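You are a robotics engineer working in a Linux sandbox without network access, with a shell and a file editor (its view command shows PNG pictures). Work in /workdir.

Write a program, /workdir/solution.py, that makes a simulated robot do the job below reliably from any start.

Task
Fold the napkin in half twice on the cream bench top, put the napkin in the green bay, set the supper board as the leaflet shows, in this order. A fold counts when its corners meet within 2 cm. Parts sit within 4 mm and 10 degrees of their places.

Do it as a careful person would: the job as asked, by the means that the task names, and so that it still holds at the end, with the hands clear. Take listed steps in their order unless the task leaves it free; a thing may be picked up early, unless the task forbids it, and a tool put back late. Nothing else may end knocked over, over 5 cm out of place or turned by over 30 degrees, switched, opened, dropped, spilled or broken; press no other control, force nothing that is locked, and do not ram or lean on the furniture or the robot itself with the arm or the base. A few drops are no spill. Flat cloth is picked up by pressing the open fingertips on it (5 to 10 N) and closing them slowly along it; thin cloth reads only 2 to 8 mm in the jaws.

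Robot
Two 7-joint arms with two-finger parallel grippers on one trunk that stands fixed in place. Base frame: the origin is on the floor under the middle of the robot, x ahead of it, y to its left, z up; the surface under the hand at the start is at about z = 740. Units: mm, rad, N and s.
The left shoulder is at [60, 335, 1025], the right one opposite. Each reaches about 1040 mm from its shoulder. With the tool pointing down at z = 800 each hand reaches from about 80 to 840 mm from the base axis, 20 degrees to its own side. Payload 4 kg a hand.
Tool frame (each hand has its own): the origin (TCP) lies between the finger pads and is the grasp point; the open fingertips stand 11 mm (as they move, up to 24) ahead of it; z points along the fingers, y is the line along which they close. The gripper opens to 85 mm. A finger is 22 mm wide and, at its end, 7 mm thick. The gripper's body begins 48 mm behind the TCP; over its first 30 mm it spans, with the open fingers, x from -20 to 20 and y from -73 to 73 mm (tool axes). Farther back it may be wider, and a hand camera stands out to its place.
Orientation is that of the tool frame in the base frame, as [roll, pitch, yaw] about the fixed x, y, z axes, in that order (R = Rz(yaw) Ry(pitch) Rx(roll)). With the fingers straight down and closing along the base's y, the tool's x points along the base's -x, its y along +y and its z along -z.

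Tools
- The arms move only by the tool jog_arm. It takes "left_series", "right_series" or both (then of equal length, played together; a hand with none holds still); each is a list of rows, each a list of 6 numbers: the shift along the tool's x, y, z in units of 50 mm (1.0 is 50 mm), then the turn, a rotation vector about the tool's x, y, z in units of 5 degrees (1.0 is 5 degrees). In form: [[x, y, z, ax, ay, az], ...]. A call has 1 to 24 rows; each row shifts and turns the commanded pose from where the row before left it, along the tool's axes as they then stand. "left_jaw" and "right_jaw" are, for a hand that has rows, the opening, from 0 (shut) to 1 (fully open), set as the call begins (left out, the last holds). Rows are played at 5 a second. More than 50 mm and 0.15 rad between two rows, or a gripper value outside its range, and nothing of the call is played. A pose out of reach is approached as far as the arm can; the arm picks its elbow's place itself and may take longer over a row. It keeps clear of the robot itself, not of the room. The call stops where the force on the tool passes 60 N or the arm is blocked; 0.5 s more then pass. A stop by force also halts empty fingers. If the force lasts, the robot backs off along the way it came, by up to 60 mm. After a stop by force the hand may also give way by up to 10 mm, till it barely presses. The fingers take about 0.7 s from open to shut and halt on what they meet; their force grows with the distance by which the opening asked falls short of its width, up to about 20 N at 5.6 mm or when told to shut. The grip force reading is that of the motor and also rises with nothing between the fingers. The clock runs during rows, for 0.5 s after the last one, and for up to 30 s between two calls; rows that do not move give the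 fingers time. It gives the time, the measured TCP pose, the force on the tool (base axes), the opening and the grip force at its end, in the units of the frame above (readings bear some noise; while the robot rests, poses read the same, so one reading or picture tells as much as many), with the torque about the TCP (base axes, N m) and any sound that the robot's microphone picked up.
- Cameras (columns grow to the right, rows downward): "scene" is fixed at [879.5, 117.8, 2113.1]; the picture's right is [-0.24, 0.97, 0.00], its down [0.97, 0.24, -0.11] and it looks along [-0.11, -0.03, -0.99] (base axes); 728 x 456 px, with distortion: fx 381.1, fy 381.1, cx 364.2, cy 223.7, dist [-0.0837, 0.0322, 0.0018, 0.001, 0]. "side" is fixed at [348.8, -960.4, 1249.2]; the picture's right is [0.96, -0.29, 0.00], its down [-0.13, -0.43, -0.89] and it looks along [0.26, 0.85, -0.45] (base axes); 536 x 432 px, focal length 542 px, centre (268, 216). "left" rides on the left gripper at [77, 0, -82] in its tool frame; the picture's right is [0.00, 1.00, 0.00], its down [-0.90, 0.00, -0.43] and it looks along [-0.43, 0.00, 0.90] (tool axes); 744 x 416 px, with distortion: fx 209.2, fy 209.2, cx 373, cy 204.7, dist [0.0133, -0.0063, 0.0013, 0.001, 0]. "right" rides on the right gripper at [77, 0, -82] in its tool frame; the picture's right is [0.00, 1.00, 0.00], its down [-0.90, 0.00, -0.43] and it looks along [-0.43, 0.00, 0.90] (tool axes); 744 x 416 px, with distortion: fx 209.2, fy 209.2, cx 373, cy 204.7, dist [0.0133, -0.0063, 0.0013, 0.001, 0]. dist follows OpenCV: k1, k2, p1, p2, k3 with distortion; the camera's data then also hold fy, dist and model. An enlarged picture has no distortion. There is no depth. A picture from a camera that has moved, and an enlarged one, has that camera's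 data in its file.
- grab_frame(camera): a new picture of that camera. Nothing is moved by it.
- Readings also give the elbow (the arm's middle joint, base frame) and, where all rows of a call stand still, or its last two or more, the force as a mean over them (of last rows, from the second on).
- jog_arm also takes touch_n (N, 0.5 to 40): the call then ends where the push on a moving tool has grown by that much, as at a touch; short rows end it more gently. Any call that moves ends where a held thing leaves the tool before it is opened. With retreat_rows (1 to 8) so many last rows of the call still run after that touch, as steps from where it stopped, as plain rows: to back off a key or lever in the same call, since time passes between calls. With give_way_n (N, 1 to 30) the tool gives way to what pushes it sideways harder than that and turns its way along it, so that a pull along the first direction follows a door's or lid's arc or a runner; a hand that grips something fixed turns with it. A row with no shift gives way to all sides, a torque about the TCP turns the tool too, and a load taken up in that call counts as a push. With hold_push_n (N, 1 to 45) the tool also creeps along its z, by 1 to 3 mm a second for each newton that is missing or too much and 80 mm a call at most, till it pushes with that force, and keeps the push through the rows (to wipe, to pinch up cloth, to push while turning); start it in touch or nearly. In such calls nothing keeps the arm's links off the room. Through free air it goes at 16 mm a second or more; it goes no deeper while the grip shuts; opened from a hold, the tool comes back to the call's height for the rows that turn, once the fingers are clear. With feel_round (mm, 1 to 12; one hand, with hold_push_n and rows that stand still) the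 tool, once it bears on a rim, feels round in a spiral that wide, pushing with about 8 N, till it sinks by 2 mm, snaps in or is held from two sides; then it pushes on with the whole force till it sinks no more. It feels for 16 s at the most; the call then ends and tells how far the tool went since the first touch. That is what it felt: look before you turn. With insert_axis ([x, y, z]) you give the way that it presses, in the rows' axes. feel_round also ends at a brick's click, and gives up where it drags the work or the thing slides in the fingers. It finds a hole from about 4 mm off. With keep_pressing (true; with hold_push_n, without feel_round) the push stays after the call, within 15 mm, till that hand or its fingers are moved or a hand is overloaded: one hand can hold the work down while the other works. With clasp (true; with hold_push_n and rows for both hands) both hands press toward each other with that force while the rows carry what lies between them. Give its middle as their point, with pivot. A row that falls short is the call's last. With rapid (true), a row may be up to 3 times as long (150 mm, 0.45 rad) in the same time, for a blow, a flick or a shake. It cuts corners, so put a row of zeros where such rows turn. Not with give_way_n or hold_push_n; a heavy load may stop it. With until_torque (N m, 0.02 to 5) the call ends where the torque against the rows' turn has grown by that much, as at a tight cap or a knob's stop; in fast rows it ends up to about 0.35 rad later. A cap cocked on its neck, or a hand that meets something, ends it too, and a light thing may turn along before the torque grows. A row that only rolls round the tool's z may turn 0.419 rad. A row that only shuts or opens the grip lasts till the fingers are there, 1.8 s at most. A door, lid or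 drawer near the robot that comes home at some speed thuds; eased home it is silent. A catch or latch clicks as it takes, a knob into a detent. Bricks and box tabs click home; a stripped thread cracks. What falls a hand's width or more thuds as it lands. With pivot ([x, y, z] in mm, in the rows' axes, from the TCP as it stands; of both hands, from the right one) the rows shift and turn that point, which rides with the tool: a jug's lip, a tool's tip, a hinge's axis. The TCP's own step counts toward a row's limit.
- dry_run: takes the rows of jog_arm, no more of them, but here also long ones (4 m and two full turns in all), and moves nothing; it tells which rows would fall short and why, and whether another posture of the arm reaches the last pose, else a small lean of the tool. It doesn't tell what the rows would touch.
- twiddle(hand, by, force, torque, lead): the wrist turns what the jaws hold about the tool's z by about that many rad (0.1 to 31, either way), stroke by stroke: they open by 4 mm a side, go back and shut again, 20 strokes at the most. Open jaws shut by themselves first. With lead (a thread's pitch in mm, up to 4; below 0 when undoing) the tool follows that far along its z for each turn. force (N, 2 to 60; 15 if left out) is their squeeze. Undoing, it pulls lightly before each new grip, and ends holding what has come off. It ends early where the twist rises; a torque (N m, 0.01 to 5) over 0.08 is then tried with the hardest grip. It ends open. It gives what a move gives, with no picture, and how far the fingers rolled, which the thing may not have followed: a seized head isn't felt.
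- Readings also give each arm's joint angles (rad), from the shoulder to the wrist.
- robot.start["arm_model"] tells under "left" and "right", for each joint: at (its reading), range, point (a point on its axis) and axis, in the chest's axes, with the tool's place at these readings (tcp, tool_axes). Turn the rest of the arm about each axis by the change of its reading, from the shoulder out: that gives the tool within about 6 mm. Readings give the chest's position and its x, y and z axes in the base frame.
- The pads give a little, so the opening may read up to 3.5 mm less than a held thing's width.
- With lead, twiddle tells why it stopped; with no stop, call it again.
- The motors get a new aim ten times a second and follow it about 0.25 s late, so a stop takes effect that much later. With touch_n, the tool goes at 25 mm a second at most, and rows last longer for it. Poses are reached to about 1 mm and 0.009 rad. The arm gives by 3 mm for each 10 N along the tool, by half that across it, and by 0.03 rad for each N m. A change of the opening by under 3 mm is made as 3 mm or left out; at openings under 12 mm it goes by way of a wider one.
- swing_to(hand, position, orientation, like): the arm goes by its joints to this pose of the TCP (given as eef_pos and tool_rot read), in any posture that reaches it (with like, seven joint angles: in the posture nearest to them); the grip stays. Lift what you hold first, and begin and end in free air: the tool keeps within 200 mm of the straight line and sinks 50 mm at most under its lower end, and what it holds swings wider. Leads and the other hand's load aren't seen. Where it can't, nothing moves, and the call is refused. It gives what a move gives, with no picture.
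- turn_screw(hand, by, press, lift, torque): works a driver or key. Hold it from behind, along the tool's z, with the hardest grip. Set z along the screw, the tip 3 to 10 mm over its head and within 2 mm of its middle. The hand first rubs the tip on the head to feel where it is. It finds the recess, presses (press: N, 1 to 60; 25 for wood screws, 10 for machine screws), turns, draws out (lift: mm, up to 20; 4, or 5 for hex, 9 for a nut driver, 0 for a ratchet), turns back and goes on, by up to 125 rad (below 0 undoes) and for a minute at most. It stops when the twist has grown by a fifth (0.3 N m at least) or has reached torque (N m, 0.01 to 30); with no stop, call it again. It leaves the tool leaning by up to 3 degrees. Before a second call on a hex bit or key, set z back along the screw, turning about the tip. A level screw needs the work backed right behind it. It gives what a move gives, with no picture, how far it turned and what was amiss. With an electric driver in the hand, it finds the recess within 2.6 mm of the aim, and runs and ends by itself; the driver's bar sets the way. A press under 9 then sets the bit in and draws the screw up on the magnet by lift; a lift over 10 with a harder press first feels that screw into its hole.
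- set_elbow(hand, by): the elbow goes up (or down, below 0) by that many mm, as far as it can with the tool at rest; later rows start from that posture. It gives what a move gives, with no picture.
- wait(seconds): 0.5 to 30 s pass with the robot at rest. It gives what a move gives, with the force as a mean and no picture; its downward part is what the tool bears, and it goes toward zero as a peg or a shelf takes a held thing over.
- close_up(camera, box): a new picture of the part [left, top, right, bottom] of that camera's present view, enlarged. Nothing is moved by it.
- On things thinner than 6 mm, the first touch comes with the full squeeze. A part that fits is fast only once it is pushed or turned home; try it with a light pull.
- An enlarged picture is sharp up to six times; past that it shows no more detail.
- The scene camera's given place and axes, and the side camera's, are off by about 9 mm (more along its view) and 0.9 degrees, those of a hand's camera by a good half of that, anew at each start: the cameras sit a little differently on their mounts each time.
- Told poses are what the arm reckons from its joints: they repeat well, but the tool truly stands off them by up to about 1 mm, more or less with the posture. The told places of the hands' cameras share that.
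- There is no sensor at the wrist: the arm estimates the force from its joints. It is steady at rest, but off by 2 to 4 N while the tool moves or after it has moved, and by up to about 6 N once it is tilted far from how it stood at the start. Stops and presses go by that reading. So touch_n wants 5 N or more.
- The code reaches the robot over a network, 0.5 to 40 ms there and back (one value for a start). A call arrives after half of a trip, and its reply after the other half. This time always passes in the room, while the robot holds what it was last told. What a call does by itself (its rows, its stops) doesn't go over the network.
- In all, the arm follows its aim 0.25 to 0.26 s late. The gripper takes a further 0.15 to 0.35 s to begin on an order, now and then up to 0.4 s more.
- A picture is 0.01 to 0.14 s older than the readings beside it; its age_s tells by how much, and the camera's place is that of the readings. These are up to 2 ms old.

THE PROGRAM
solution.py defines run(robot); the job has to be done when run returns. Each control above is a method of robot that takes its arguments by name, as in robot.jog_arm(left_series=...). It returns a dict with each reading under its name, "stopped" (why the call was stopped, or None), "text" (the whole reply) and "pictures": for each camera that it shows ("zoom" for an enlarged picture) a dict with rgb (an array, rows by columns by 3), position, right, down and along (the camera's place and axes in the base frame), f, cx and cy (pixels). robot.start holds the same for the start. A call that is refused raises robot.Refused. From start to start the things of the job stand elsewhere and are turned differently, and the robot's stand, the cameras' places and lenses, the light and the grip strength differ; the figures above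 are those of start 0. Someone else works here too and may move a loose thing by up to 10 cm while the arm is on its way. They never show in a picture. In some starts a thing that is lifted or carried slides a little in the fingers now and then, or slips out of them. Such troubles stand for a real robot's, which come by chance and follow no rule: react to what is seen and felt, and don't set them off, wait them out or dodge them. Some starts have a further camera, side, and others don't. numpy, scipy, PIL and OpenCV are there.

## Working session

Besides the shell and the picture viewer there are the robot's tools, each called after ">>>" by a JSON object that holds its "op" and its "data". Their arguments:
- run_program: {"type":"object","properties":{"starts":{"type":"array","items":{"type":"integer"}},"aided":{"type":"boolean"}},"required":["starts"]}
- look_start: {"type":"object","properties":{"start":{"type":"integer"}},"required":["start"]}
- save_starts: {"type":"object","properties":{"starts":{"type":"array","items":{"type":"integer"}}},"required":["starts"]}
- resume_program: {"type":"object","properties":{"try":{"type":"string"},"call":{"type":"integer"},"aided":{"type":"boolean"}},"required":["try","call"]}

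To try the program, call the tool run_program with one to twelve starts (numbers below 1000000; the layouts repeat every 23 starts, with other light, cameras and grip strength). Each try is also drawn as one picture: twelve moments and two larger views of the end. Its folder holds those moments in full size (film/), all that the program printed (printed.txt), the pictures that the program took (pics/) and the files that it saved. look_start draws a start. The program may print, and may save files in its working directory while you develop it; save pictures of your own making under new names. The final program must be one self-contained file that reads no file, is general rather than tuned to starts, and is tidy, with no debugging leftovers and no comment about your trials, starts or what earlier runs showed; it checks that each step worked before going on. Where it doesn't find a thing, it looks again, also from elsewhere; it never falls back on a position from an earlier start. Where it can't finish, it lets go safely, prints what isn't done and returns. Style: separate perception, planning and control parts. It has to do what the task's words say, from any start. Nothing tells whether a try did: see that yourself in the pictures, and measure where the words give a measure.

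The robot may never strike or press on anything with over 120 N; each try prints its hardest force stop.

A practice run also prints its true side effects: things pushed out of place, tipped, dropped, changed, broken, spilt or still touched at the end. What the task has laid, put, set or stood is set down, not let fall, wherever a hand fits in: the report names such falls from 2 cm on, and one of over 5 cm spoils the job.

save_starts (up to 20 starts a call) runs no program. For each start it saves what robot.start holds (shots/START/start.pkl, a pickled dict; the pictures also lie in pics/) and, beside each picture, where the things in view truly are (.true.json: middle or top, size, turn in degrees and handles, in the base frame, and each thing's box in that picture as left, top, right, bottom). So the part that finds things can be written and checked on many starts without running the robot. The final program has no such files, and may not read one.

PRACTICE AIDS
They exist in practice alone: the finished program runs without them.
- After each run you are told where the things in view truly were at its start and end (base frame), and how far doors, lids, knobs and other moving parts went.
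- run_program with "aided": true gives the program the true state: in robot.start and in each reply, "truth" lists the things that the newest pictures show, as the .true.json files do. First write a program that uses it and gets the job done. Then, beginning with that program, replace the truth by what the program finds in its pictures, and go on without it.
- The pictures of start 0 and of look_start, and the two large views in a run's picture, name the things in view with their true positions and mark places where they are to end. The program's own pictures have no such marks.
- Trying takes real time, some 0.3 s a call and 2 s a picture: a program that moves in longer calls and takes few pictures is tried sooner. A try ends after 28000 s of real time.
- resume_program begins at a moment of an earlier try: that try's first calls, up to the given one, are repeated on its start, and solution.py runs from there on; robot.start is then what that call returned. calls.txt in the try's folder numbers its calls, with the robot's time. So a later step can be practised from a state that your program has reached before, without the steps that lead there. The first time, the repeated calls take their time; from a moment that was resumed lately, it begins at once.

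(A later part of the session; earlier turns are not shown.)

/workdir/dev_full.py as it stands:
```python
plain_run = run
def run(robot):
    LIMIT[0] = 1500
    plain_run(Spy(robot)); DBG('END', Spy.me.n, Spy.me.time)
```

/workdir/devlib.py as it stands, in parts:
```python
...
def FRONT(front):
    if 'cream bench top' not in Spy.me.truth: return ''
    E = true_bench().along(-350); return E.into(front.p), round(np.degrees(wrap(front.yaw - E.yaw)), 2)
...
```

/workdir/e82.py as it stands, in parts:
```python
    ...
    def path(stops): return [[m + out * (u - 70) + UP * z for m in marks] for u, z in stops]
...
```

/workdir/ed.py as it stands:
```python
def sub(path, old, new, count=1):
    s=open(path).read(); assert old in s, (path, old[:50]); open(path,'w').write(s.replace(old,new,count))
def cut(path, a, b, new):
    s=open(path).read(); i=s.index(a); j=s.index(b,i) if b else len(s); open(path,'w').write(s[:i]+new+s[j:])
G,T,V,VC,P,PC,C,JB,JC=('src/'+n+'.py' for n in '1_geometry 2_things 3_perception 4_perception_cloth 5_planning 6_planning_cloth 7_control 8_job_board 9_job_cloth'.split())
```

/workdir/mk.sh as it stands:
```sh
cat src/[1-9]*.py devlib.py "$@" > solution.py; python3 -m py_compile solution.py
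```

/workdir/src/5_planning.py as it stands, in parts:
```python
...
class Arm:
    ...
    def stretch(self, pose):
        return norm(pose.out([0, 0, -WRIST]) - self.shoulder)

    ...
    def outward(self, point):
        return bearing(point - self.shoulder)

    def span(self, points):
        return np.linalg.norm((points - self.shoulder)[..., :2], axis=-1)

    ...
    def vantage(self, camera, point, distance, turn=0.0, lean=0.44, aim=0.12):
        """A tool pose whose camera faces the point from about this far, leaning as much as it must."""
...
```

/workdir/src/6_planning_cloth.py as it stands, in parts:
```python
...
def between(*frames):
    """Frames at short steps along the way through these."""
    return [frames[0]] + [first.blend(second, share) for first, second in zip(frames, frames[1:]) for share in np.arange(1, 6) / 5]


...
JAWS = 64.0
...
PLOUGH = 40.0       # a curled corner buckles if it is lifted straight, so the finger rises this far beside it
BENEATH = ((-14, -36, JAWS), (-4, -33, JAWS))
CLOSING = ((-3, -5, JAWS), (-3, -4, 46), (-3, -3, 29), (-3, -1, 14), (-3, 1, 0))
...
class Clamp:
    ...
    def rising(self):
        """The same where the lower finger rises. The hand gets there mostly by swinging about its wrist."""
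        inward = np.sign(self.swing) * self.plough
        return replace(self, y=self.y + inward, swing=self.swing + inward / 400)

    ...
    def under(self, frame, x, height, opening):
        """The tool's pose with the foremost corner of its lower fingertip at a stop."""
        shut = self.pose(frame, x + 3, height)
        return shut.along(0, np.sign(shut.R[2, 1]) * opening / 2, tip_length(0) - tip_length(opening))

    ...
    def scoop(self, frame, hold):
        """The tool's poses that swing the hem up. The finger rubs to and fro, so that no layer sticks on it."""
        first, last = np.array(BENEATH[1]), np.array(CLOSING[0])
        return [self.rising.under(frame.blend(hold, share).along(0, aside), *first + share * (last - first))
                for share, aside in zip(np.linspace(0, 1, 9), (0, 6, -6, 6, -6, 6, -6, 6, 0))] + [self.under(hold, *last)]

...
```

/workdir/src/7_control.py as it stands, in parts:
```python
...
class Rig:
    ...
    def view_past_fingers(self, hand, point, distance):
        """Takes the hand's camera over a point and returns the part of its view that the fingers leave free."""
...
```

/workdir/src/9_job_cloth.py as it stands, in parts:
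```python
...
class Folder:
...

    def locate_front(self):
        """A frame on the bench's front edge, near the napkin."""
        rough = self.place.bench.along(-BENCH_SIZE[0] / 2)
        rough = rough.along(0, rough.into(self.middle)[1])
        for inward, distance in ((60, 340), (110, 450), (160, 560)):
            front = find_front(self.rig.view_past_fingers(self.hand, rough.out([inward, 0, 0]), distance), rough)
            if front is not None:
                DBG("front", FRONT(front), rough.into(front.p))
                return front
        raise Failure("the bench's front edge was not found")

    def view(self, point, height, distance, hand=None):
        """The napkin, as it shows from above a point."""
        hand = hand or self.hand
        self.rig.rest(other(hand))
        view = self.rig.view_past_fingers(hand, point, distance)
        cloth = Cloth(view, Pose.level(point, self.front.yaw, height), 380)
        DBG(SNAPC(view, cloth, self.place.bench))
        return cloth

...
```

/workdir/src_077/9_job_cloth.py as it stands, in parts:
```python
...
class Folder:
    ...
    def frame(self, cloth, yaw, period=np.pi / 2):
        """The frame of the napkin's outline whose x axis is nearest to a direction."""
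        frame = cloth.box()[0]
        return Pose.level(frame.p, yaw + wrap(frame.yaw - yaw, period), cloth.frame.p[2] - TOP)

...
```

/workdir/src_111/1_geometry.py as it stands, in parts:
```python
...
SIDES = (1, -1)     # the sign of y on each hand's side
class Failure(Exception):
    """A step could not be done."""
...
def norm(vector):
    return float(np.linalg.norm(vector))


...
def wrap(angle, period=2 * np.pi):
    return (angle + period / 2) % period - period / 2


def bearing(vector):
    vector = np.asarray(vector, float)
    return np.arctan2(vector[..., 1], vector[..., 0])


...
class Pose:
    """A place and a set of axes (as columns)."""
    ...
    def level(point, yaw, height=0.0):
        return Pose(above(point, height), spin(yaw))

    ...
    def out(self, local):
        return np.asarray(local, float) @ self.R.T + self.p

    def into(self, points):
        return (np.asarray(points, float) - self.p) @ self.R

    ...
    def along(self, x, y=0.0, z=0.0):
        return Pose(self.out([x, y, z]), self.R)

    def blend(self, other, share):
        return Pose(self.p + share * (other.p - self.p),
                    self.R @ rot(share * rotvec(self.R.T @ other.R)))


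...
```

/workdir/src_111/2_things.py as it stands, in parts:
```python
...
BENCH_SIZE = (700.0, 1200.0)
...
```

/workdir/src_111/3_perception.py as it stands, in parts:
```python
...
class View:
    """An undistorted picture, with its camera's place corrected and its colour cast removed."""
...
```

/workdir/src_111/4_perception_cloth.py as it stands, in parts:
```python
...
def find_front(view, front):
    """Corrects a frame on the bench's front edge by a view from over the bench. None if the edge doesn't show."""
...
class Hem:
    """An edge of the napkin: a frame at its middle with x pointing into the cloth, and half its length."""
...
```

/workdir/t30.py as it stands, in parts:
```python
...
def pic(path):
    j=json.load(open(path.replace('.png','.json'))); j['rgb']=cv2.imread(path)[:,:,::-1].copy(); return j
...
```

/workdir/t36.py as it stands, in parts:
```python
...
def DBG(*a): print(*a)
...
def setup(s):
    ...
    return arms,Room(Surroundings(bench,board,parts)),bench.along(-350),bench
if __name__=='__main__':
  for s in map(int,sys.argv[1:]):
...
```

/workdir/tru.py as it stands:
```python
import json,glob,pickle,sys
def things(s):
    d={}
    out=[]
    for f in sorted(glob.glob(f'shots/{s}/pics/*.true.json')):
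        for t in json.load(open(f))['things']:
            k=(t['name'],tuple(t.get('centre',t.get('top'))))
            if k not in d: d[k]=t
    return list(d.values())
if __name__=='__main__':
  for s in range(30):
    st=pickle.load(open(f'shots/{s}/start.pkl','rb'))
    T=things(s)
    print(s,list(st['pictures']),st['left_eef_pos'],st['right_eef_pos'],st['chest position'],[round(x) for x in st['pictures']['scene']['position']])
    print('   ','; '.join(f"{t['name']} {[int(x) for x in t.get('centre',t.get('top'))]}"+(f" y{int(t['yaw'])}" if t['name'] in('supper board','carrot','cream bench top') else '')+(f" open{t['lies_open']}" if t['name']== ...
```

```bash
cd /workdir; sed -n 200,380p src/8*.py
```

```text
    def pick(self, step):
        """Takes hold of a part. Returns the hold, or None if that failed."""
        rig, kind = self.rig, step.kind
        part, stop, plan = self.approach(step)
        hand = plan.hand
        rig.travel(hand, plan.grasp(part).raised(HOVER), clear=0)
        rig.move(hand, plan.grasp(part).raised(kind.height - kind.grip_height + 10), step=30)
        rig.pause([hand])
        seen, hold = self.sight(hand, part), None
        if seen is not None and norm(seen.pose.p - part.pose.p) < 3:
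            grasp = plan.grasp(part).moved((seen.pose.p - part.pose.p) / 2)
            rig.touch(hand, grasp, 2, step=4)
            if norm(rig.pose(hand).p - grasp.p) < 4:
                for opening in closing_steps(kind):
                    rig.grip([hand], opening)
                hold = self.measure_hold(stop, plan, part)
        if hold is None:
            DBG("  pick failed", seen and seen.pose.p - part.pose.p, rig.width(hand), rig.pose(hand).p - plan.grasp(part).p)
            self.let_go(hand, kind)
            return None
        self.loose.remove(part)
        if not floor_height(self.place.board, part.pose.p):
            self.free_spot = part.pose
        return hold

    def measure_hold(self, step, plan, part):
        """How a part that still rests on its surface sits between the closed fingers."""
        rig, hand, kind = self.rig, plan.hand, part.kind
        tool = rig.pose(hand)
        if kind is not PIE and abs(rig.width(hand) + 1 - kind.grip_width) > 4:
            return None
        pose = Pose(part.pose.p, spin(plan.pick_yaw))
        shape = squeezed(kind, tool.R[:, 1] @ pose.R, rig.width(hand))
        view = rig.look(hand, surround(part, 12))
        rested = track_part(view, Part(shape, pose), resting_motions(kind))
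        DBG("  hold", rig.width(hand), rig.reading[hand + "_grasp_force"], rested and (tool.R.T @ (rested.pose.p - pose.p), round(rested.support, 2)))
        if rested is None:
            return None
        seen = fit_outlines(view, shape, rested.pose, sliding_motions(kind, tool))
        return Hold(step, plan, shape, tool.inverse() @ rested.pose, tool.inverse() @ seen.pose)

    def still_held(self, hold):
        """Looks at the part in the hand, and takes in how far it has slid."""
        rig, hand, kind = self.rig, hold.plan.hand, hold.step.kind
        rig.pause([hand])
        if kind is not PIE and rig.width(hand) < closing_steps(kind)[-1] + 3:
            DBG("  lost", rig.width(hand), (rig.pose(hand) @ hold.pose).p)
            return False
        tool = rig.pose(hand)
        before = Part(hold.shape, tool @ hold.seen)
        view = rig.look(hand, surround(before, 16))
        motions = sliding_motions(kind, tool)
        now = track_part(view, before, motions)
        if now is None:
            DBG("  lost or unseen", rig.width(hand), (rig.pose(hand) @ hold.pose).p)
            return kind is not PIE
        still = fit_outlines(view, hold.shape, before.pose, motions[1:2], (1.5, 1.0))
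        slide = tool.inverse() @ now.pose @ hold.seen.inverse()
        DBG("  held", rig.width(hand), slide.out(hold.seen.p) - hold.seen.p, np.degrees(rotvec(slide.R))[1].round(1), round(now.support, 2), round(still.support, 2), TRUE(kind, tool @ hold.pose, tool))
        if still.support < (0.85 if kind is CARROT else 0.7) * now.support:
            hold.pose, hold.seen = slide @ hold.pose, slide @ hold.seen
        return True

    def let_go(self, hand, kind):
        """Eases off, so that the fingers drag nothing as they open, and draws back."""
        rig = self.rig
        rig.move(hand, rig.pose(hand).raised(1.5))
        if kind is CARROT:      # its slot leaves the fingers no room to open
            rig.grip([hand], rig.width(hand) + 4.3)
            across = rig.pose(hand).R[:, 1]
            rig.move(hand, rig.pose(hand).moved(14 * unit(UP - across[2] * across)), step=4)
        rig.grip([hand], kind.grip_width + SPARE)
        rig.move(hand, rig.pose(hand).raised(HOVER), step=20)
        rig.pause([hand])

    def target(self, hold):
        """The tool's pose with the held part in its seat; a little short of it if the part will roll off a lower finger."""
        seat = self.seat_pose(hold.step)
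        tool = Pose(seat.p, spin(seat.yaw + hold.plan.seat_turn)) @ hold.pose.inverse()
        across = tool.R[:, 1]
        return tool.moved(-np.clip(12 * across[2], -2.8, 2.8) * flat(across)) if hold.step.kind is CARROT else tool

    def carry(self, hold):
        """Takes a part, as low as is clear, to just over its seat. Returns whether it is still held."""
        rig, hand, step = self.rig, hold.plan.hand, hold.step
        rig.move(hand, rig.pose(hand).raised(10), step=5)
        for _ in range(4):
            if not self.still_held(hold):
                return False
            start, end = rig.pose(hand), self.target(hold).raised(step.sink + 14)
            load = np.vstack([gripper_points(step.kind.grip_width), hold.pose.out(footprint(step.kind))])
            way = plan_carry(rig.arms[hand], self.world(), [start, *rig.way(hand, end)], load)
            DBG("  lift", [round(pose.out(load)[:, 2].min() - TOP) for pose in way[::2]])
            if not rig.move(hand, *way, step=30):
                break
        return self.still_held(hold)

    def lower(self, hold):
        """Lowers a part into its seat, trying a little to each side if it meets the rim."""
        rig, hand, step = self.rig, hold.plan.hand, hold.step
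        for x, y in ((0, 0), (0, 0), (1, 0), (-1, 0), (0, 1), (0, -1), (2, 0), (-2, 0), (0, 0)):
            if (x, y) == (0, 0):
                rig.move(hand, self.target(hold).raised(step.sink + 14), step=10)
                if not self.still_held(hold):
                    return
                if step in LEAFLET:
                    self.follow_board(hand, step)
            target = self.target(hold)
            target = target.moved(step.play * flat(target.R @ [x, y, 0]))
            tips = target.out(gripper_points(step.kind.grip_width))[:, 2].min() - TOP
            depth = min(5.0, tips - 0.6 - (DECK + RIM) * (step in LEAFLET))     # the fingers stay over the rims
            rig.settle(hand, target.raised(step.sink + 4), step=12)
            rig.touch(hand, target.raised(-depth), depth + 2, step=1.5 if step.sink < 10 else 2.5)
            DBG("  gap", (x, y), round(depth, 1), rig.pose(hand).p - target.p, rig.reading[hand + "_ft_force"])
            if rig.pose(hand).p[2] - target.p[2] < max(2.8, step.sink / 3) or not step.play:
                return
            rig.move(hand, rig.pose(hand).raised(3))
        rig.touch(hand, self.target(hold), 0)

    def is_seated(self, step, part, near, degrees):
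        seat = step.pose(self.place.board)
        turn = wrap(part.pose.yaw - seat.yaw, step.kind.period) if step.kind.period else 0.0
        DBG("  seated", seat.into(part.pose.p), round(np.degrees(turn)), round(part.support, 2))
        return norm(part.pose.p - seat.p) < max(near, 3.5 * step.stacked) and abs(turn) < np.radians(degrees)

    def put(self, hold, step):
        """Carries a held part to where it goes next and sets it down. Returns it as it then lies, if it is there."""
        hand = hold.plan.hand
        arrived = self.carry(hold)
        if arrived:
            self.lower(hold)
        last_seen = self.rig.pose(hand) @ hold.pose
        self.let_go(hand, step.kind)
        if arrived and hold.step is step:
            self.follow_board(hand, step, empty=True)
        part = self.sight(hand, Part(step.kind, self.seat_pose(hold.step)))
        DBG(step.kind.name, self.rig.reading["time"], part is not None)
        height = floor_height(self.place.board, last_seen.p)
        self.add_loose(part or Part(step.kind, Pose.level(last_seen.p, last_seen.yaw, height), 2.0))
        return part

    def set_part(self, step):
        part = None
        for attempt in range(9):
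            hold = self.pick(step)
            if hold is not None:
                part = self.put(hold, step)
            if part is not None and self.is_seated(step, part, 3.1 + 0.12 * attempt, 7):
                self.loose = [old for old in self.loose if not same_spot(old, part)]
                self.seated[step] = part
                return
        raise Failure(f"the {step.kind.name} could not be set in its place")

    def inspect(self):
        """Looks the board over from several sides, and gives up as loose the parts that none shows in their seats."""
        rig, hand = self.rig, self.place.near
        doubted = [step for step in LEAFLET if step.kind not in (HOLDER, CANDLE)]     # the ring vouches for these
        rig.rest(other(hand))
        for turn, lean in ((0, 0.3), (0.9, 0.15), (-0.9, 0.15)):
            if doubted:
                rig.view_from_above(hand, self.place.board.out([105, 0, DECK]), 290, 130, turn, lean)
                self.follow_board(hand, LEAFLET[0], empty=True)
                seen = [self.sight(hand, self.seated[step]) for step in doubted]
                doubted = [step for step, part in zip(doubted, seen) if part is None or not self.is_seated(step, part, 3.7, 9)]
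                DBG("INSPECT", [step.kind.name for step in doubted])
        for step in doubted:
            self.add_loose(self.seated.pop(step))

    def set_board(self):
        for _ in range(3):
            for step in LEAFLET:
                if step not in self.seated:
                    self.set_part(step)
            self.inspect()
            if len(self.seated) == len(LEAFLET):
                return
        raise Failure("a part does not stay in its place")
```

```bash
cd /workdir; sed -n 119,125p runs/113_start267/calls.txt | cut -c1-260; ls runs/113_start267/pics | sed -n 1,400p | awk -F_ '{print $1}' | uniq | tr '\n' ' ' | cut -c1-600; grep -h "over left\|over right" runs/113_*/log.txt runs/111_*/log.txt runs/112_*/log.txt | python3 -c "
import sys,re
import numpy as np
A=[eval(l[l.index('['):]) for l in sys.stdin]; A=np.array(A); print(len(A)); print(np.sort(np.abs(A[:,5]))[:25])"
```

```text
119 221.7 s swing_to
120 225.0 s jog_arm
121 229.3 s jog_arm
122 230.9 s jog_arm
123 232.1 s jog_arm
124 233.5 s jog_arm
125 234.5 s jog_arm
000 007 011 014 018 022 027 030 033 036 040 043 047 051 053 057 060 090 102 121 142 155 158 163 164 165 181 193 204 219 220 223 227 228 229 245 262 274 278 282 291 294 295 299 303 307 310 313 314 324 325 328 329 333 344 347 350 353 354 364 365 368 369 374 384 387 390 393 394 404 405 409 410 414 418 421 424 427 428 441 442 446 447 451 455 458 462 465 466 476 477 480 481 486 490 493 496 499 500 510 511 514 515 519 523 527 531 534 535 545 546 549 550 554 558 561 564 567 568 579 580 583 584 588 592 595 599 602 603 614 615 618 619 620 621 622 623 624 625 
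176
[0.   0.   0.01 0.01 0.01 0.02 0.02 0.02 0.02 0.02 0.03 0.03 0.03 0.04
 0.04 0.07 0.08 0.08 0.09 0.09 0.1  0.11 0.11 0.12 0.12]
```

```bash
cd /workdir; grep -n "def FRONT" -A4 devlib.py; for d in runs/113_* runs/112_*; do echo -n "${d#runs/} "; grep "^front" $d/log.txt | cut -c6-60 | tr '\n' ' '; grep "shut" $d/log.txt | head -1 | sed 's/array//g' | cut -c8-120; done
```

```text
108:def FRONT(front):
109-    if 'cream bench top' not in Spy.me.truth: return ''
110-    E = true_bench().along(-350); return E.into(front.p), round(np.degrees(wrap(front.yaw - E.yaw)), 2)
111-CAL[(209.2, 476.8)] = {'scene': ([0.0, 0.0, 0.0, 0.0, 0.0, 0.0], [-0.002, 0.016]), 'right': ([-0.6726, 0.2305, -0.6297, 0.7385, -1.7683, 0.8328], [-0.02, 0.007]), 'left': ([-3.3556, 4.8825, -5.8331, -1.0675, -1.7808, 0.9805], [0.006, 0.029]), 'side': ([0.0, 0.0, 0.0, 0.0, 0.0, 0.0], [0.0, 0.0])}
112-CAL[(209.2, 412.9)] = {'scene': ([0.0, 0.0, 0.0, 0.0, 0.0, 0.0], [0.053, 0.048]), 'right': ([-1.5059, -0.8936, 0.179, 0.1342, -0.576, 2.1608], [0.021, 0.031]), 'left': ([-1.5139, -4.363, -2.4228, 0.5184, -0.5311, -0.099], [0.028, 0.018]), 'side': ([0.0, 0.0, 0.0, 0.0, 0.0, 0.0], [0.0, 0.0])}
113_start255  (array([  0.6, 260.5,   0. ]), -0.09) [ 1.5 -0.   0. ]  [(1.6, ([ 0.3, -0.1, -0.3]), [0.2, -0.4, 0.9]), (1.6, ([ 0.7,  0.1, -0.3]), [-2.4, -2.0, -3.0])] s00  z 1 5 4 11
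113_start259  (array([  1.3, 203.2,   0. ]), -0.27) [-6.6  0.   0. ]  [(1.6, ([ 0.1, -0.4,  0.9]), [0.3, 0.9, 4.9]), (1.6, ([-0.2,  0. ,  0.5]), [0.8, -0.5, 0.7])] s00  z 1 4 6 3  [[
113_start260  (array([  0.4, 255.4,   0. ]), -0.26) [-8.7 -0.   0. ]  [(1.5, ([0.3, 0.3, 1.9]), [2.1, 0.6, 3.0]), (1.5, ([-0.5, -0.1,  0.4]), [-1.5, 0.3, -0.5])] s00  z 1 5 8 1  [[16
113_start261  (array([  1.5, 266.6,   0. ]), -0.5) [-2.7 -0.   0. ]  [(1.8, ([ 0.1, -0.2,  1.3]), [1.5, 5.0, 2.8]), (1.8, ([0.9, 0.6, 1.9]), [-0.8, 2.6, 3.7])] s00  z 1 6 7 7  [[186
113_start262  (array([  0. , 264.6,   0. ]), -0.11) [-1.9 -0.   0. ]  [(1.6, ([-0.6,  0.3,  0.2]), [1.4, -0.1, 5.3]), (1.6, ([0.3, 0.8, 0.7]), [3.6, 0.0, 1.8])] s00  z 1 5 5 8  [[180
113_start264  (array([  1.8, 223.9,   0. ]), -0.39) [-6.  0.  0.]  [(1.5, ([-0.7,  0.1, -0.1]), [-0.4, 0.2, 4.9]), (1.5, ([-0. ,  0.1, -0.4]), [3.5, 0.7, 1.1])] s00  z 1 4 5 7  [[
113_start265  (array([  2.6, 266.4,   0. ]), -0.46) [-2.7  0.   0. ]  [(1.7, ([0.1, 0.5, 0.4]), [0.0, 3.2, -2.1]), (1.7, ([-0. ,  0.6,  0.6]), [2.5, 1.9, 1.5])] s00  z 1 13 5 5  [[25
113_start267  (array([  3.7, 231.1,   0. ]), -0.58) [-1.  0.  0.]  [(1.5, ([0.5, 0.5, 0.7]), [1.4, -1.5, 3.1]), (1.5, ([0.7, 0.6, 2.3]), [-2.4, -5.1, 8.9])] s00  z 1 6 6 2  [[177,
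113_start268  (array([ -0.4, 222.1,   0. ]), 0.24) [-2.2  0.   0. ]  [(1.5, ([ 0.6, -0.1,  0.7]), [0.8, 0.0, -0.3]), (1.5, ([0. , 0. , 1.8]), [1.2, 0.5, 1.8])] s00  z 1 6 5 8  [[162
113_start269  (array([  0.3, 274.3,   0. ]), -0.25) [4.4 0.  0. ]  [(1.7, ([ 0.5, -0.6,  0.9]), [-0.8, 1.9, 3.5]), (1.7, ([-0.2,  0. ,  0. ]), [-0.2, -1.7, -0.1])] s00  z 1 5 6 4 
113_start270  (array([  2.1, 252. ,   0. ]), 0.0) [1.4 0.  0. ]  [(1.6, ([ 0.2, -0.4,  3.1]), [0.4, -0.8, 3.2]), (1.6, ([ 0.9, -0.3,  1.4]), [-3.5, -3.5, 7.0])] s00  z 1 7 9 3  
113_start271  (array([  1.1, 303.7,   0. ]), -0.29) [-14.2  -0.    0  [(1.5, ([ 0.8, -0.4,  2.3]), [0.4, 1.3, 6.9]), (1.5, ([ 0. , -0.4,  0.8]), [-0.5, 1.4, 1.2])] s00  z 1 5 10 10  
112_start207  (array([  0.3, 241.6,   0. ]), -0.13) [-0.9  0.   0. ]  [(1.5, ([-0.2, -0.2, -0.2]), [-1.6, -2.4, 0.7]), (1.5, ([-0.3, -0.1,  0.6]), [2.9, 0.8, 0.3])] s00  z 1 4 5 5  [
112_start208  (array([  1.2, 249.8,   0. ]), -0.23) [9.2 0.  0. ]  [(1.9, ([ 0.2, -0.2, -0.4]), [1.1, -2.5, 0.7]), (1.5, ([ 0. , -0. ,  0.5]), [-0.6, -0.6, 3.5])] s00  z 1 4 6 4  
112_start212  (array([  0.6, 237.5,   0. ]), -0.24) [3.5 0.  0. ]  [(1.6, ([0.1, 0.1, 3.1]), [-0.3, -1.5, 4.5]), (1.6, ([0. , 0.1, 0.3]), [0.3, -3.1, 2.6])] s00  z 1 6 5 1  [[212,
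112_start220  (array([ -0.3, 211.2,   0. ]), -0.02) [-6.8 -0.   0. ]  [(2.0, ([-0.1, -0.1, -0. ]), [-2.2, -0.6, -1.3]), (1.5, ([ 0. , -0.2,  0.5]), [2.4, 1.5, 1.8])] s00  z 1 8 6 3  
112_start227  (array([  0.6, 266.1,   0. ]), -0.18) [-9.9  0.   0. ]  [(1.7, ([ 0. ,  0.4, -0.3]), [-0.1, 0.0, 0.0]), (1.7, ([ 0.4, -0.1, -0.3]), [2.7, 1.0, -4.9])] s00  z 1 5 5 1  [
112_start249  (array([  0. , 257.3,   0. ]), 0.16) [-0.7  0.   0. ]  [(1.7, ([-0.3, -0.2,  0.2]), [2.0, 0.0, -2.5]), (1.7, ([0.4, 0.6, 0.7]), [0.6, -2.3, 1.0])] s00  z 1 6 4 1  [[20
112_start250  (array([  1.7, 249.6,   0. ]), -0.27) [ 1.8 -0.   0. ]  [(1.7, ([ 0.3, -0.1,  0.9]), [1.2, -3.4, 1.0]), (1.7, ([-0.7,  0.2,  0.2]), [0.2, -0.5, -0.1])] s00  z 1 7 6 1  
112_start51  (array([  0.1, 236.9,   0. ]), -0.13) [ 7.7 -0.   0. ]  [(1.5, ([0.1, 0. , 0.1]), [3.5, -0.9, 1.1]), (1.5, ([0.1, 0.1, 0.3]), [2.2, 0.9, 3.5])] s00  z 6 1 6 5  [[285,21
```

View /workdir/runs/113_start267/s00.png

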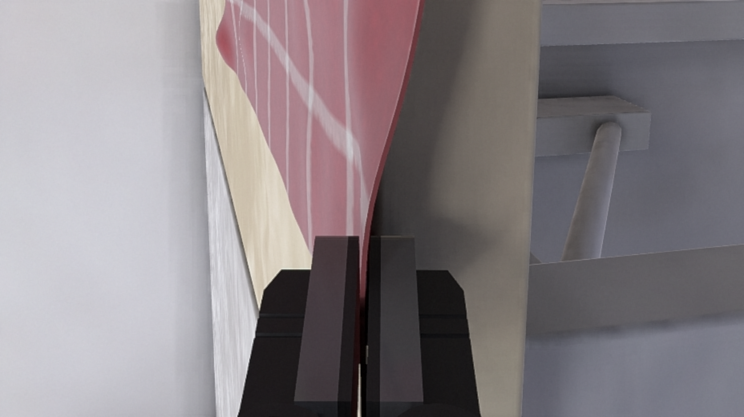

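```bash
cd /workdir; cat > t51.py <<'EOF'
exec(open('t30.py').read())
np.set_printoptions(precision=1,suppress=True,linewidth=200,legacy='1.25')
for d in sys.argv[1:]:
    L=open(f'runs/{d}/log.txt').read().split('\n'); s=int(d.split('start')[1])%23
    b=[t for t in things(s) if t['name']=='cream bench top'][0]; bench=Pose.level(b['top'],np.radians(b['yaw']+90)); E=bench.along(-350)
    cal=eval([l for l in L if l.startswith('CAL')][0].split('] = ')[1]); cam='right' if s in (5,19) else 'left'
    print(d,np.round(cal[cam][0],1))
    n=0
    for f in sorted(glob.glob(f'runs/{d}/pics/*_zoom.png'))[:40]:
        v=View(pic(f),np.array(cal[cam][0]),cal[cam][1]); e=E.into(v.eye.p)
        if not(200<e[2]<700 and e[1]>100 and v.eye.R[2,2]<-.7): continue
        fr=find_front(v,E.along(0,e[1]))
        if fr is not None: print('   ',f[-12:-9],'eye',e.round(),'head',round(np.degrees(wrap(bearing(-v.eye.R[:,1])-E.yaw))),'x',E.into(fr.p)[0].round(1),'yaw',np.degrees(wrap(fr.yaw-E.yaw)).round(2)); n+=1
        if n>5: break
EOF
python3 t51.py 113_start267 113_start265 113_start270 113_start268; grep -n "def fit_board" -A42 src/3*.py; grep -n "class View" -A40 src/3*.py
```

```text
113_start267 [ 0.9 -8.  -8.9 -0.9 -0.1  1.5]
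    057 eye [ 74. 230. 346.] head -9 x 3.7 yaw -0.57
    060 eye [143. 234. 623.] head -8 x 2.8 yaw -0.59
    102 eye [158. 318. 623.] head 1 x 3.1 yaw -0.61
    121 eye [141. 355. 626.] head 5 x 2.9 yaw -0.67
    142 eye [ 63. 363. 420.] head 6 x -11.4 yaw 0.47
    181 eye [115. 359. 425.] head 5 x 3.7 yaw -0.6
113_start265 [ 0.7 -4.5  1.4  0.5 -0.3  1.2]
    057 eye [ 72. 265. 338.] head -5 x 2.5 yaw -0.47
    060 eye [138. 264. 617.] head -4 x 1.5 yaw -0.5
    083 eye [147. 362. 616.] head 5 x 1.4 yaw -0.49
    106 eye [150. 328. 614.] head 2 x 1.6 yaw -0.5
    137 eye [171. 377. 613.] head 7 x 1.5 yaw -0.5
    155 eye [137. 355. 616.] head 5 x 1.5 yaw -0.52
113_start270 [ 3.7  0.4 -6.1  0.8 -1.1 -0.2]
    060 eye [ 64. 252. 346.] head -11 x 2.0 yaw 0.01
    063 eye [133. 255. 625.] head -10 x 2.3 yaw 0.12
    113 eye [158. 367. 619.] head 1 x 2.4 yaw 0.07
    132 eye [120. 346. 627.] head -1 x 2.4 yaw 0.09
    153 eye [ 56. 339. 418.] head -1 x -12.5 yaw 0.73
    191 eye [105. 337. 425.] head -2 x 2.7 yaw 0.06
113_start268 [-1.7  3.  -5.3  0.7  0.1 -0.7]
    051 eye [112. 120. 401.] head -9 x 0.7 yaw 0.26
    057 eye [ 61. 221. 345.] head 2 x -0.4 yaw 0.24
    061 eye [135. 220. 624.] head 2 x 0.9 yaw 0.17
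    094 eye [130. 291. 624.] head 9 x 0.6 yaw 0.19
    116 eye [ 48. 339. 420.] head 16 x -15.0 yaw 1.24
    159 eye [ 97. 338. 424.] head 14 x -0.2 yaw 0.25
205:def fit_board(views, board, mount, reaches, free_board=True, free_mount=False):
206-    """Fits the board's pose, the camera's mount, or both to the edges in these views.
207-
208-    Returns the board, the mount and how many edge points agree with them.
209-    """
210-    state = np.r_[board.p[:2], board.yaw * LEVER, mount]
211-    free = np.r_[[free_board] * 3, [free_mount] * 6]
212-    agree = 0
213-
214-    def apply(values):
215-        state[free] = values
216-        for view in views:
217-            view.remount(state[3:])
218-        return Pose.level(state[:2], state[2] / LEVER)
219-
220-    def misses(values, matches):
221-        pose, out = apply(values), []
222-        for view, (edges, pixels) in zip(views, matches):
223-            points, normals = edge_points(view, pose, edges)
224-            out.append(((view.ground(pixels, points[:, 2]) - points) * normals).sum(1))
225-        return np.concatenate(out)
226-
227-    for reach in reaches:
228-        board = apply(state[free])
229-        matches = [snap_edges(view, board, reach) for view in views]
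230-        if sum(len(edges) for edges, _ in matches) < 40:
231-            return board, state[3:], 0
232-        fit = least_squares(misses, state[free], args=(matches,), loss="cauchy",
233-                            f_scale=reach / 6, max_nfev=10)
234-        board, agree = apply(fit.x), int(np.sum(np.abs(fit.fun) < 0.5))
235-    return board, state[3:], agree
236-
237-
238-# ---------------------------------------------------------------- loose parts
239-
240-COMPASS = lathe(((1, 0),), 48)[:, :2]
241-
242-
243-@dataclass
244-class Blob:
245-    """A patch of one colour: how far it extends each way, in pixels."""
246-    extent: np.ndarray
247-    middle: np.ndarray
9:class View:
10-    """An undistorted picture, with its camera's place corrected and its colour cast removed."""
11-
12-    def __init__(self, picture, mount, tint):
13-        axes = np.array([picture[key] for key in ("right", "down", "along")]).T
14-        self.told = Pose(np.array(picture["position"], float), rot(rotvec(axes)))
15-        self.f = picture["f"]
16-        self.centre = np.array([picture["cx"], picture["cy"]])
17-        self.rgb = np.asarray(picture["rgb"], np.float32)
18-        soft = cv2.GaussianBlur(self.rgb + 6, (0, 0), 1.0)
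19-        self.red = np.log(soft[..., 0] / soft[..., 1]) - np.float32(tint[0])
20-        self.yellow = np.log(soft[..., 1] / soft[..., 2]) - np.float32(tint[1])
21-        self.light = np.log(soft.mean(2))
22-        self.remount(mount)
23-
24-    def remount(self, mount):
25-        self.eye = self.told @ Pose(mount[:3], rot(mount[3:6] / LEVER))
26-
27-    def project(self, points):
28-        local = self.eye.into(points)
29-        return self.centre + self.f * local[..., :2] / np.maximum(local[..., 2:], 1.0)
30-
31-    def rays(self, pixels):
32-        pixels = np.asarray(pixels, float)
33-        ones = np.ones(pixels.shape[:-1] + (1,))
34-        return np.concatenate([(pixels - self.centre) / self.f, ones], -1) @ self.eye.R.T
35-
36-    def ground(self, pixels, z):
37-        """Where the rays of these pixels pass the height z."""
38-        rays = self.rays(pixels)
39-        reach = (z - self.eye.p[2]) / np.minimum(rays[..., 2], -0.05)
40-        return self.eye.p + rays * reach[..., None]
41-
42-    def pixel_size(self, point):
43-        return self.eye.into(point)[2] / self.f
44-
45-    def sample(self, image, points):
46-        """The image at a two-dimensional array of points; nan outside the picture."""
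47-        pixels = np.clip(self.project(points), -9, 9999).astype(np.float32)
48-        return cv2.remap(np.asarray(image, np.float32), pixels[..., 0], pixels[..., 1],
49-                         cv2.INTER_LINEAR, borderValue=np.nan)
```

```bash
cd /workdir; cat > /tmp/e.py <<'EOF'
import sys; sys.path.insert(0,'/workdir')
from ed import *
cut(JC,"    def locate_front(self):","    def view(self, point",'''    def locate_front(self):
        """A frame on the bench's front edge, near the napkin. Two views that lie apart tell its direction better than one."""
        rough = self.place.bench.along(-BENCH_SIZE[0] / 2)
        rough = rough.along(0, rough.into(self.middle)[1])
        for inward, distance in ((60, 340), (110, 450), (160, 560)):
            ends = [find_front(self.rig.view_past_fingers(self.hand, near.out([inward, 0, 0]), distance), near)
                    for near in (rough.along(0, 150 * side) for side in SIDES)]
            if all(ends):
                front = Hem.between(*(end.p for end in ends)).frame
                DBG("front", FRONT(front), [FRONT(end) for end in ends])
                return front
        raise Failure("the bench's front edge was not found")

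''')
sub(PC,"BENEATH = ((-14, -36, JAWS), (-4, -33, JAWS))","BENEATH = ((-14, -36, JAWS), (-6, -33, JAWS), (-4, -26, JAWS))")
sub(PC,'''        first, last = np.array(BENEATH[1]), np.array(CLOSING[0])
        return [self.rising.under(frame.blend(hold, share).along(0, aside), *first + share * (last - first))
                for share, aside in zip(np.linspace(0, 1, 9), (0, 6, -6, 6, -6, 6, -6, 6, 0))] + [self.under(hold, *last)]''',
'''        stops = [*np.linspace(BENEATH[1], BENEATH[2], 2, endpoint=False), *np.linspace(BENEATH[2], CLOSING[0], 7)]
        return [self.rising.under(frame.blend(hold, index / 8).along(0, aside), *stops[index])
                for index, aside in enumerate((0, 6, -6, 6, -6, 6, -6, 6, 0))] + [self.under(hold, *CLOSING[0])]''')
EOF
python3 /tmp/e.py; cat > t52.py <<'EOF'
exec(open('t36.py').read().split("if __name__")[0])
for s in (0,1,5,7,13,19,20):
    arms,room,front,bench=setup(s); nap=np.array([t for t in things(s) if t['name']=='napkin'][0]['centre'],float)
    arm=min(arms.values(),key=lambda a:norm(nap-a.shoulder)); y=front.into(nap)[1]
    cam=Pose(np.array([77,0,-82.]),np.array([[0,1,0],[-.9,0,-.43],[-.43,0,.9]]).T)
    o=[]
    for dy in (150,0,-150):
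        p=front.out([60,y+dy,0]); v=arm.vantage(cam,p,340,lean=.15,aim=.3); o.append((round(y+dy),round(arm.span(p)),round(arm.stretch(v)),round(np.degrees(arm.outward(p)))))
    print(s,o)
EOF
python3 t52.py
```

```text
0 [(411, 532, 501, 23), (261, 494, 469, 6), (111, 499, 474, -11)]
1 [(420, 372, 376, 88), (270, 290, 324, 66), (120, 275, 315, 36)]
5 [(402, 708, 656, 18), (252, 579, 541, 11), (102, 463, 444, 0)]
7 [(412, 489, 465, 1), (262, 509, 482, -16), (112, 570, 534, -31)]
13 [(349, 488, 465, -1), (199, 513, 485, -18), (49, 576, 539, -32)]
19 [(417, 700, 649, 22), (267, 565, 529, 16), (117, 440, 426, 6)]
20 [(413, 402, 398, 93), (263, 308, 334, 74), (113, 271, 314, 44)]
```

```bash
cd /workdir; sh mk.sh dev_full.py
```

```text
(no output)
```

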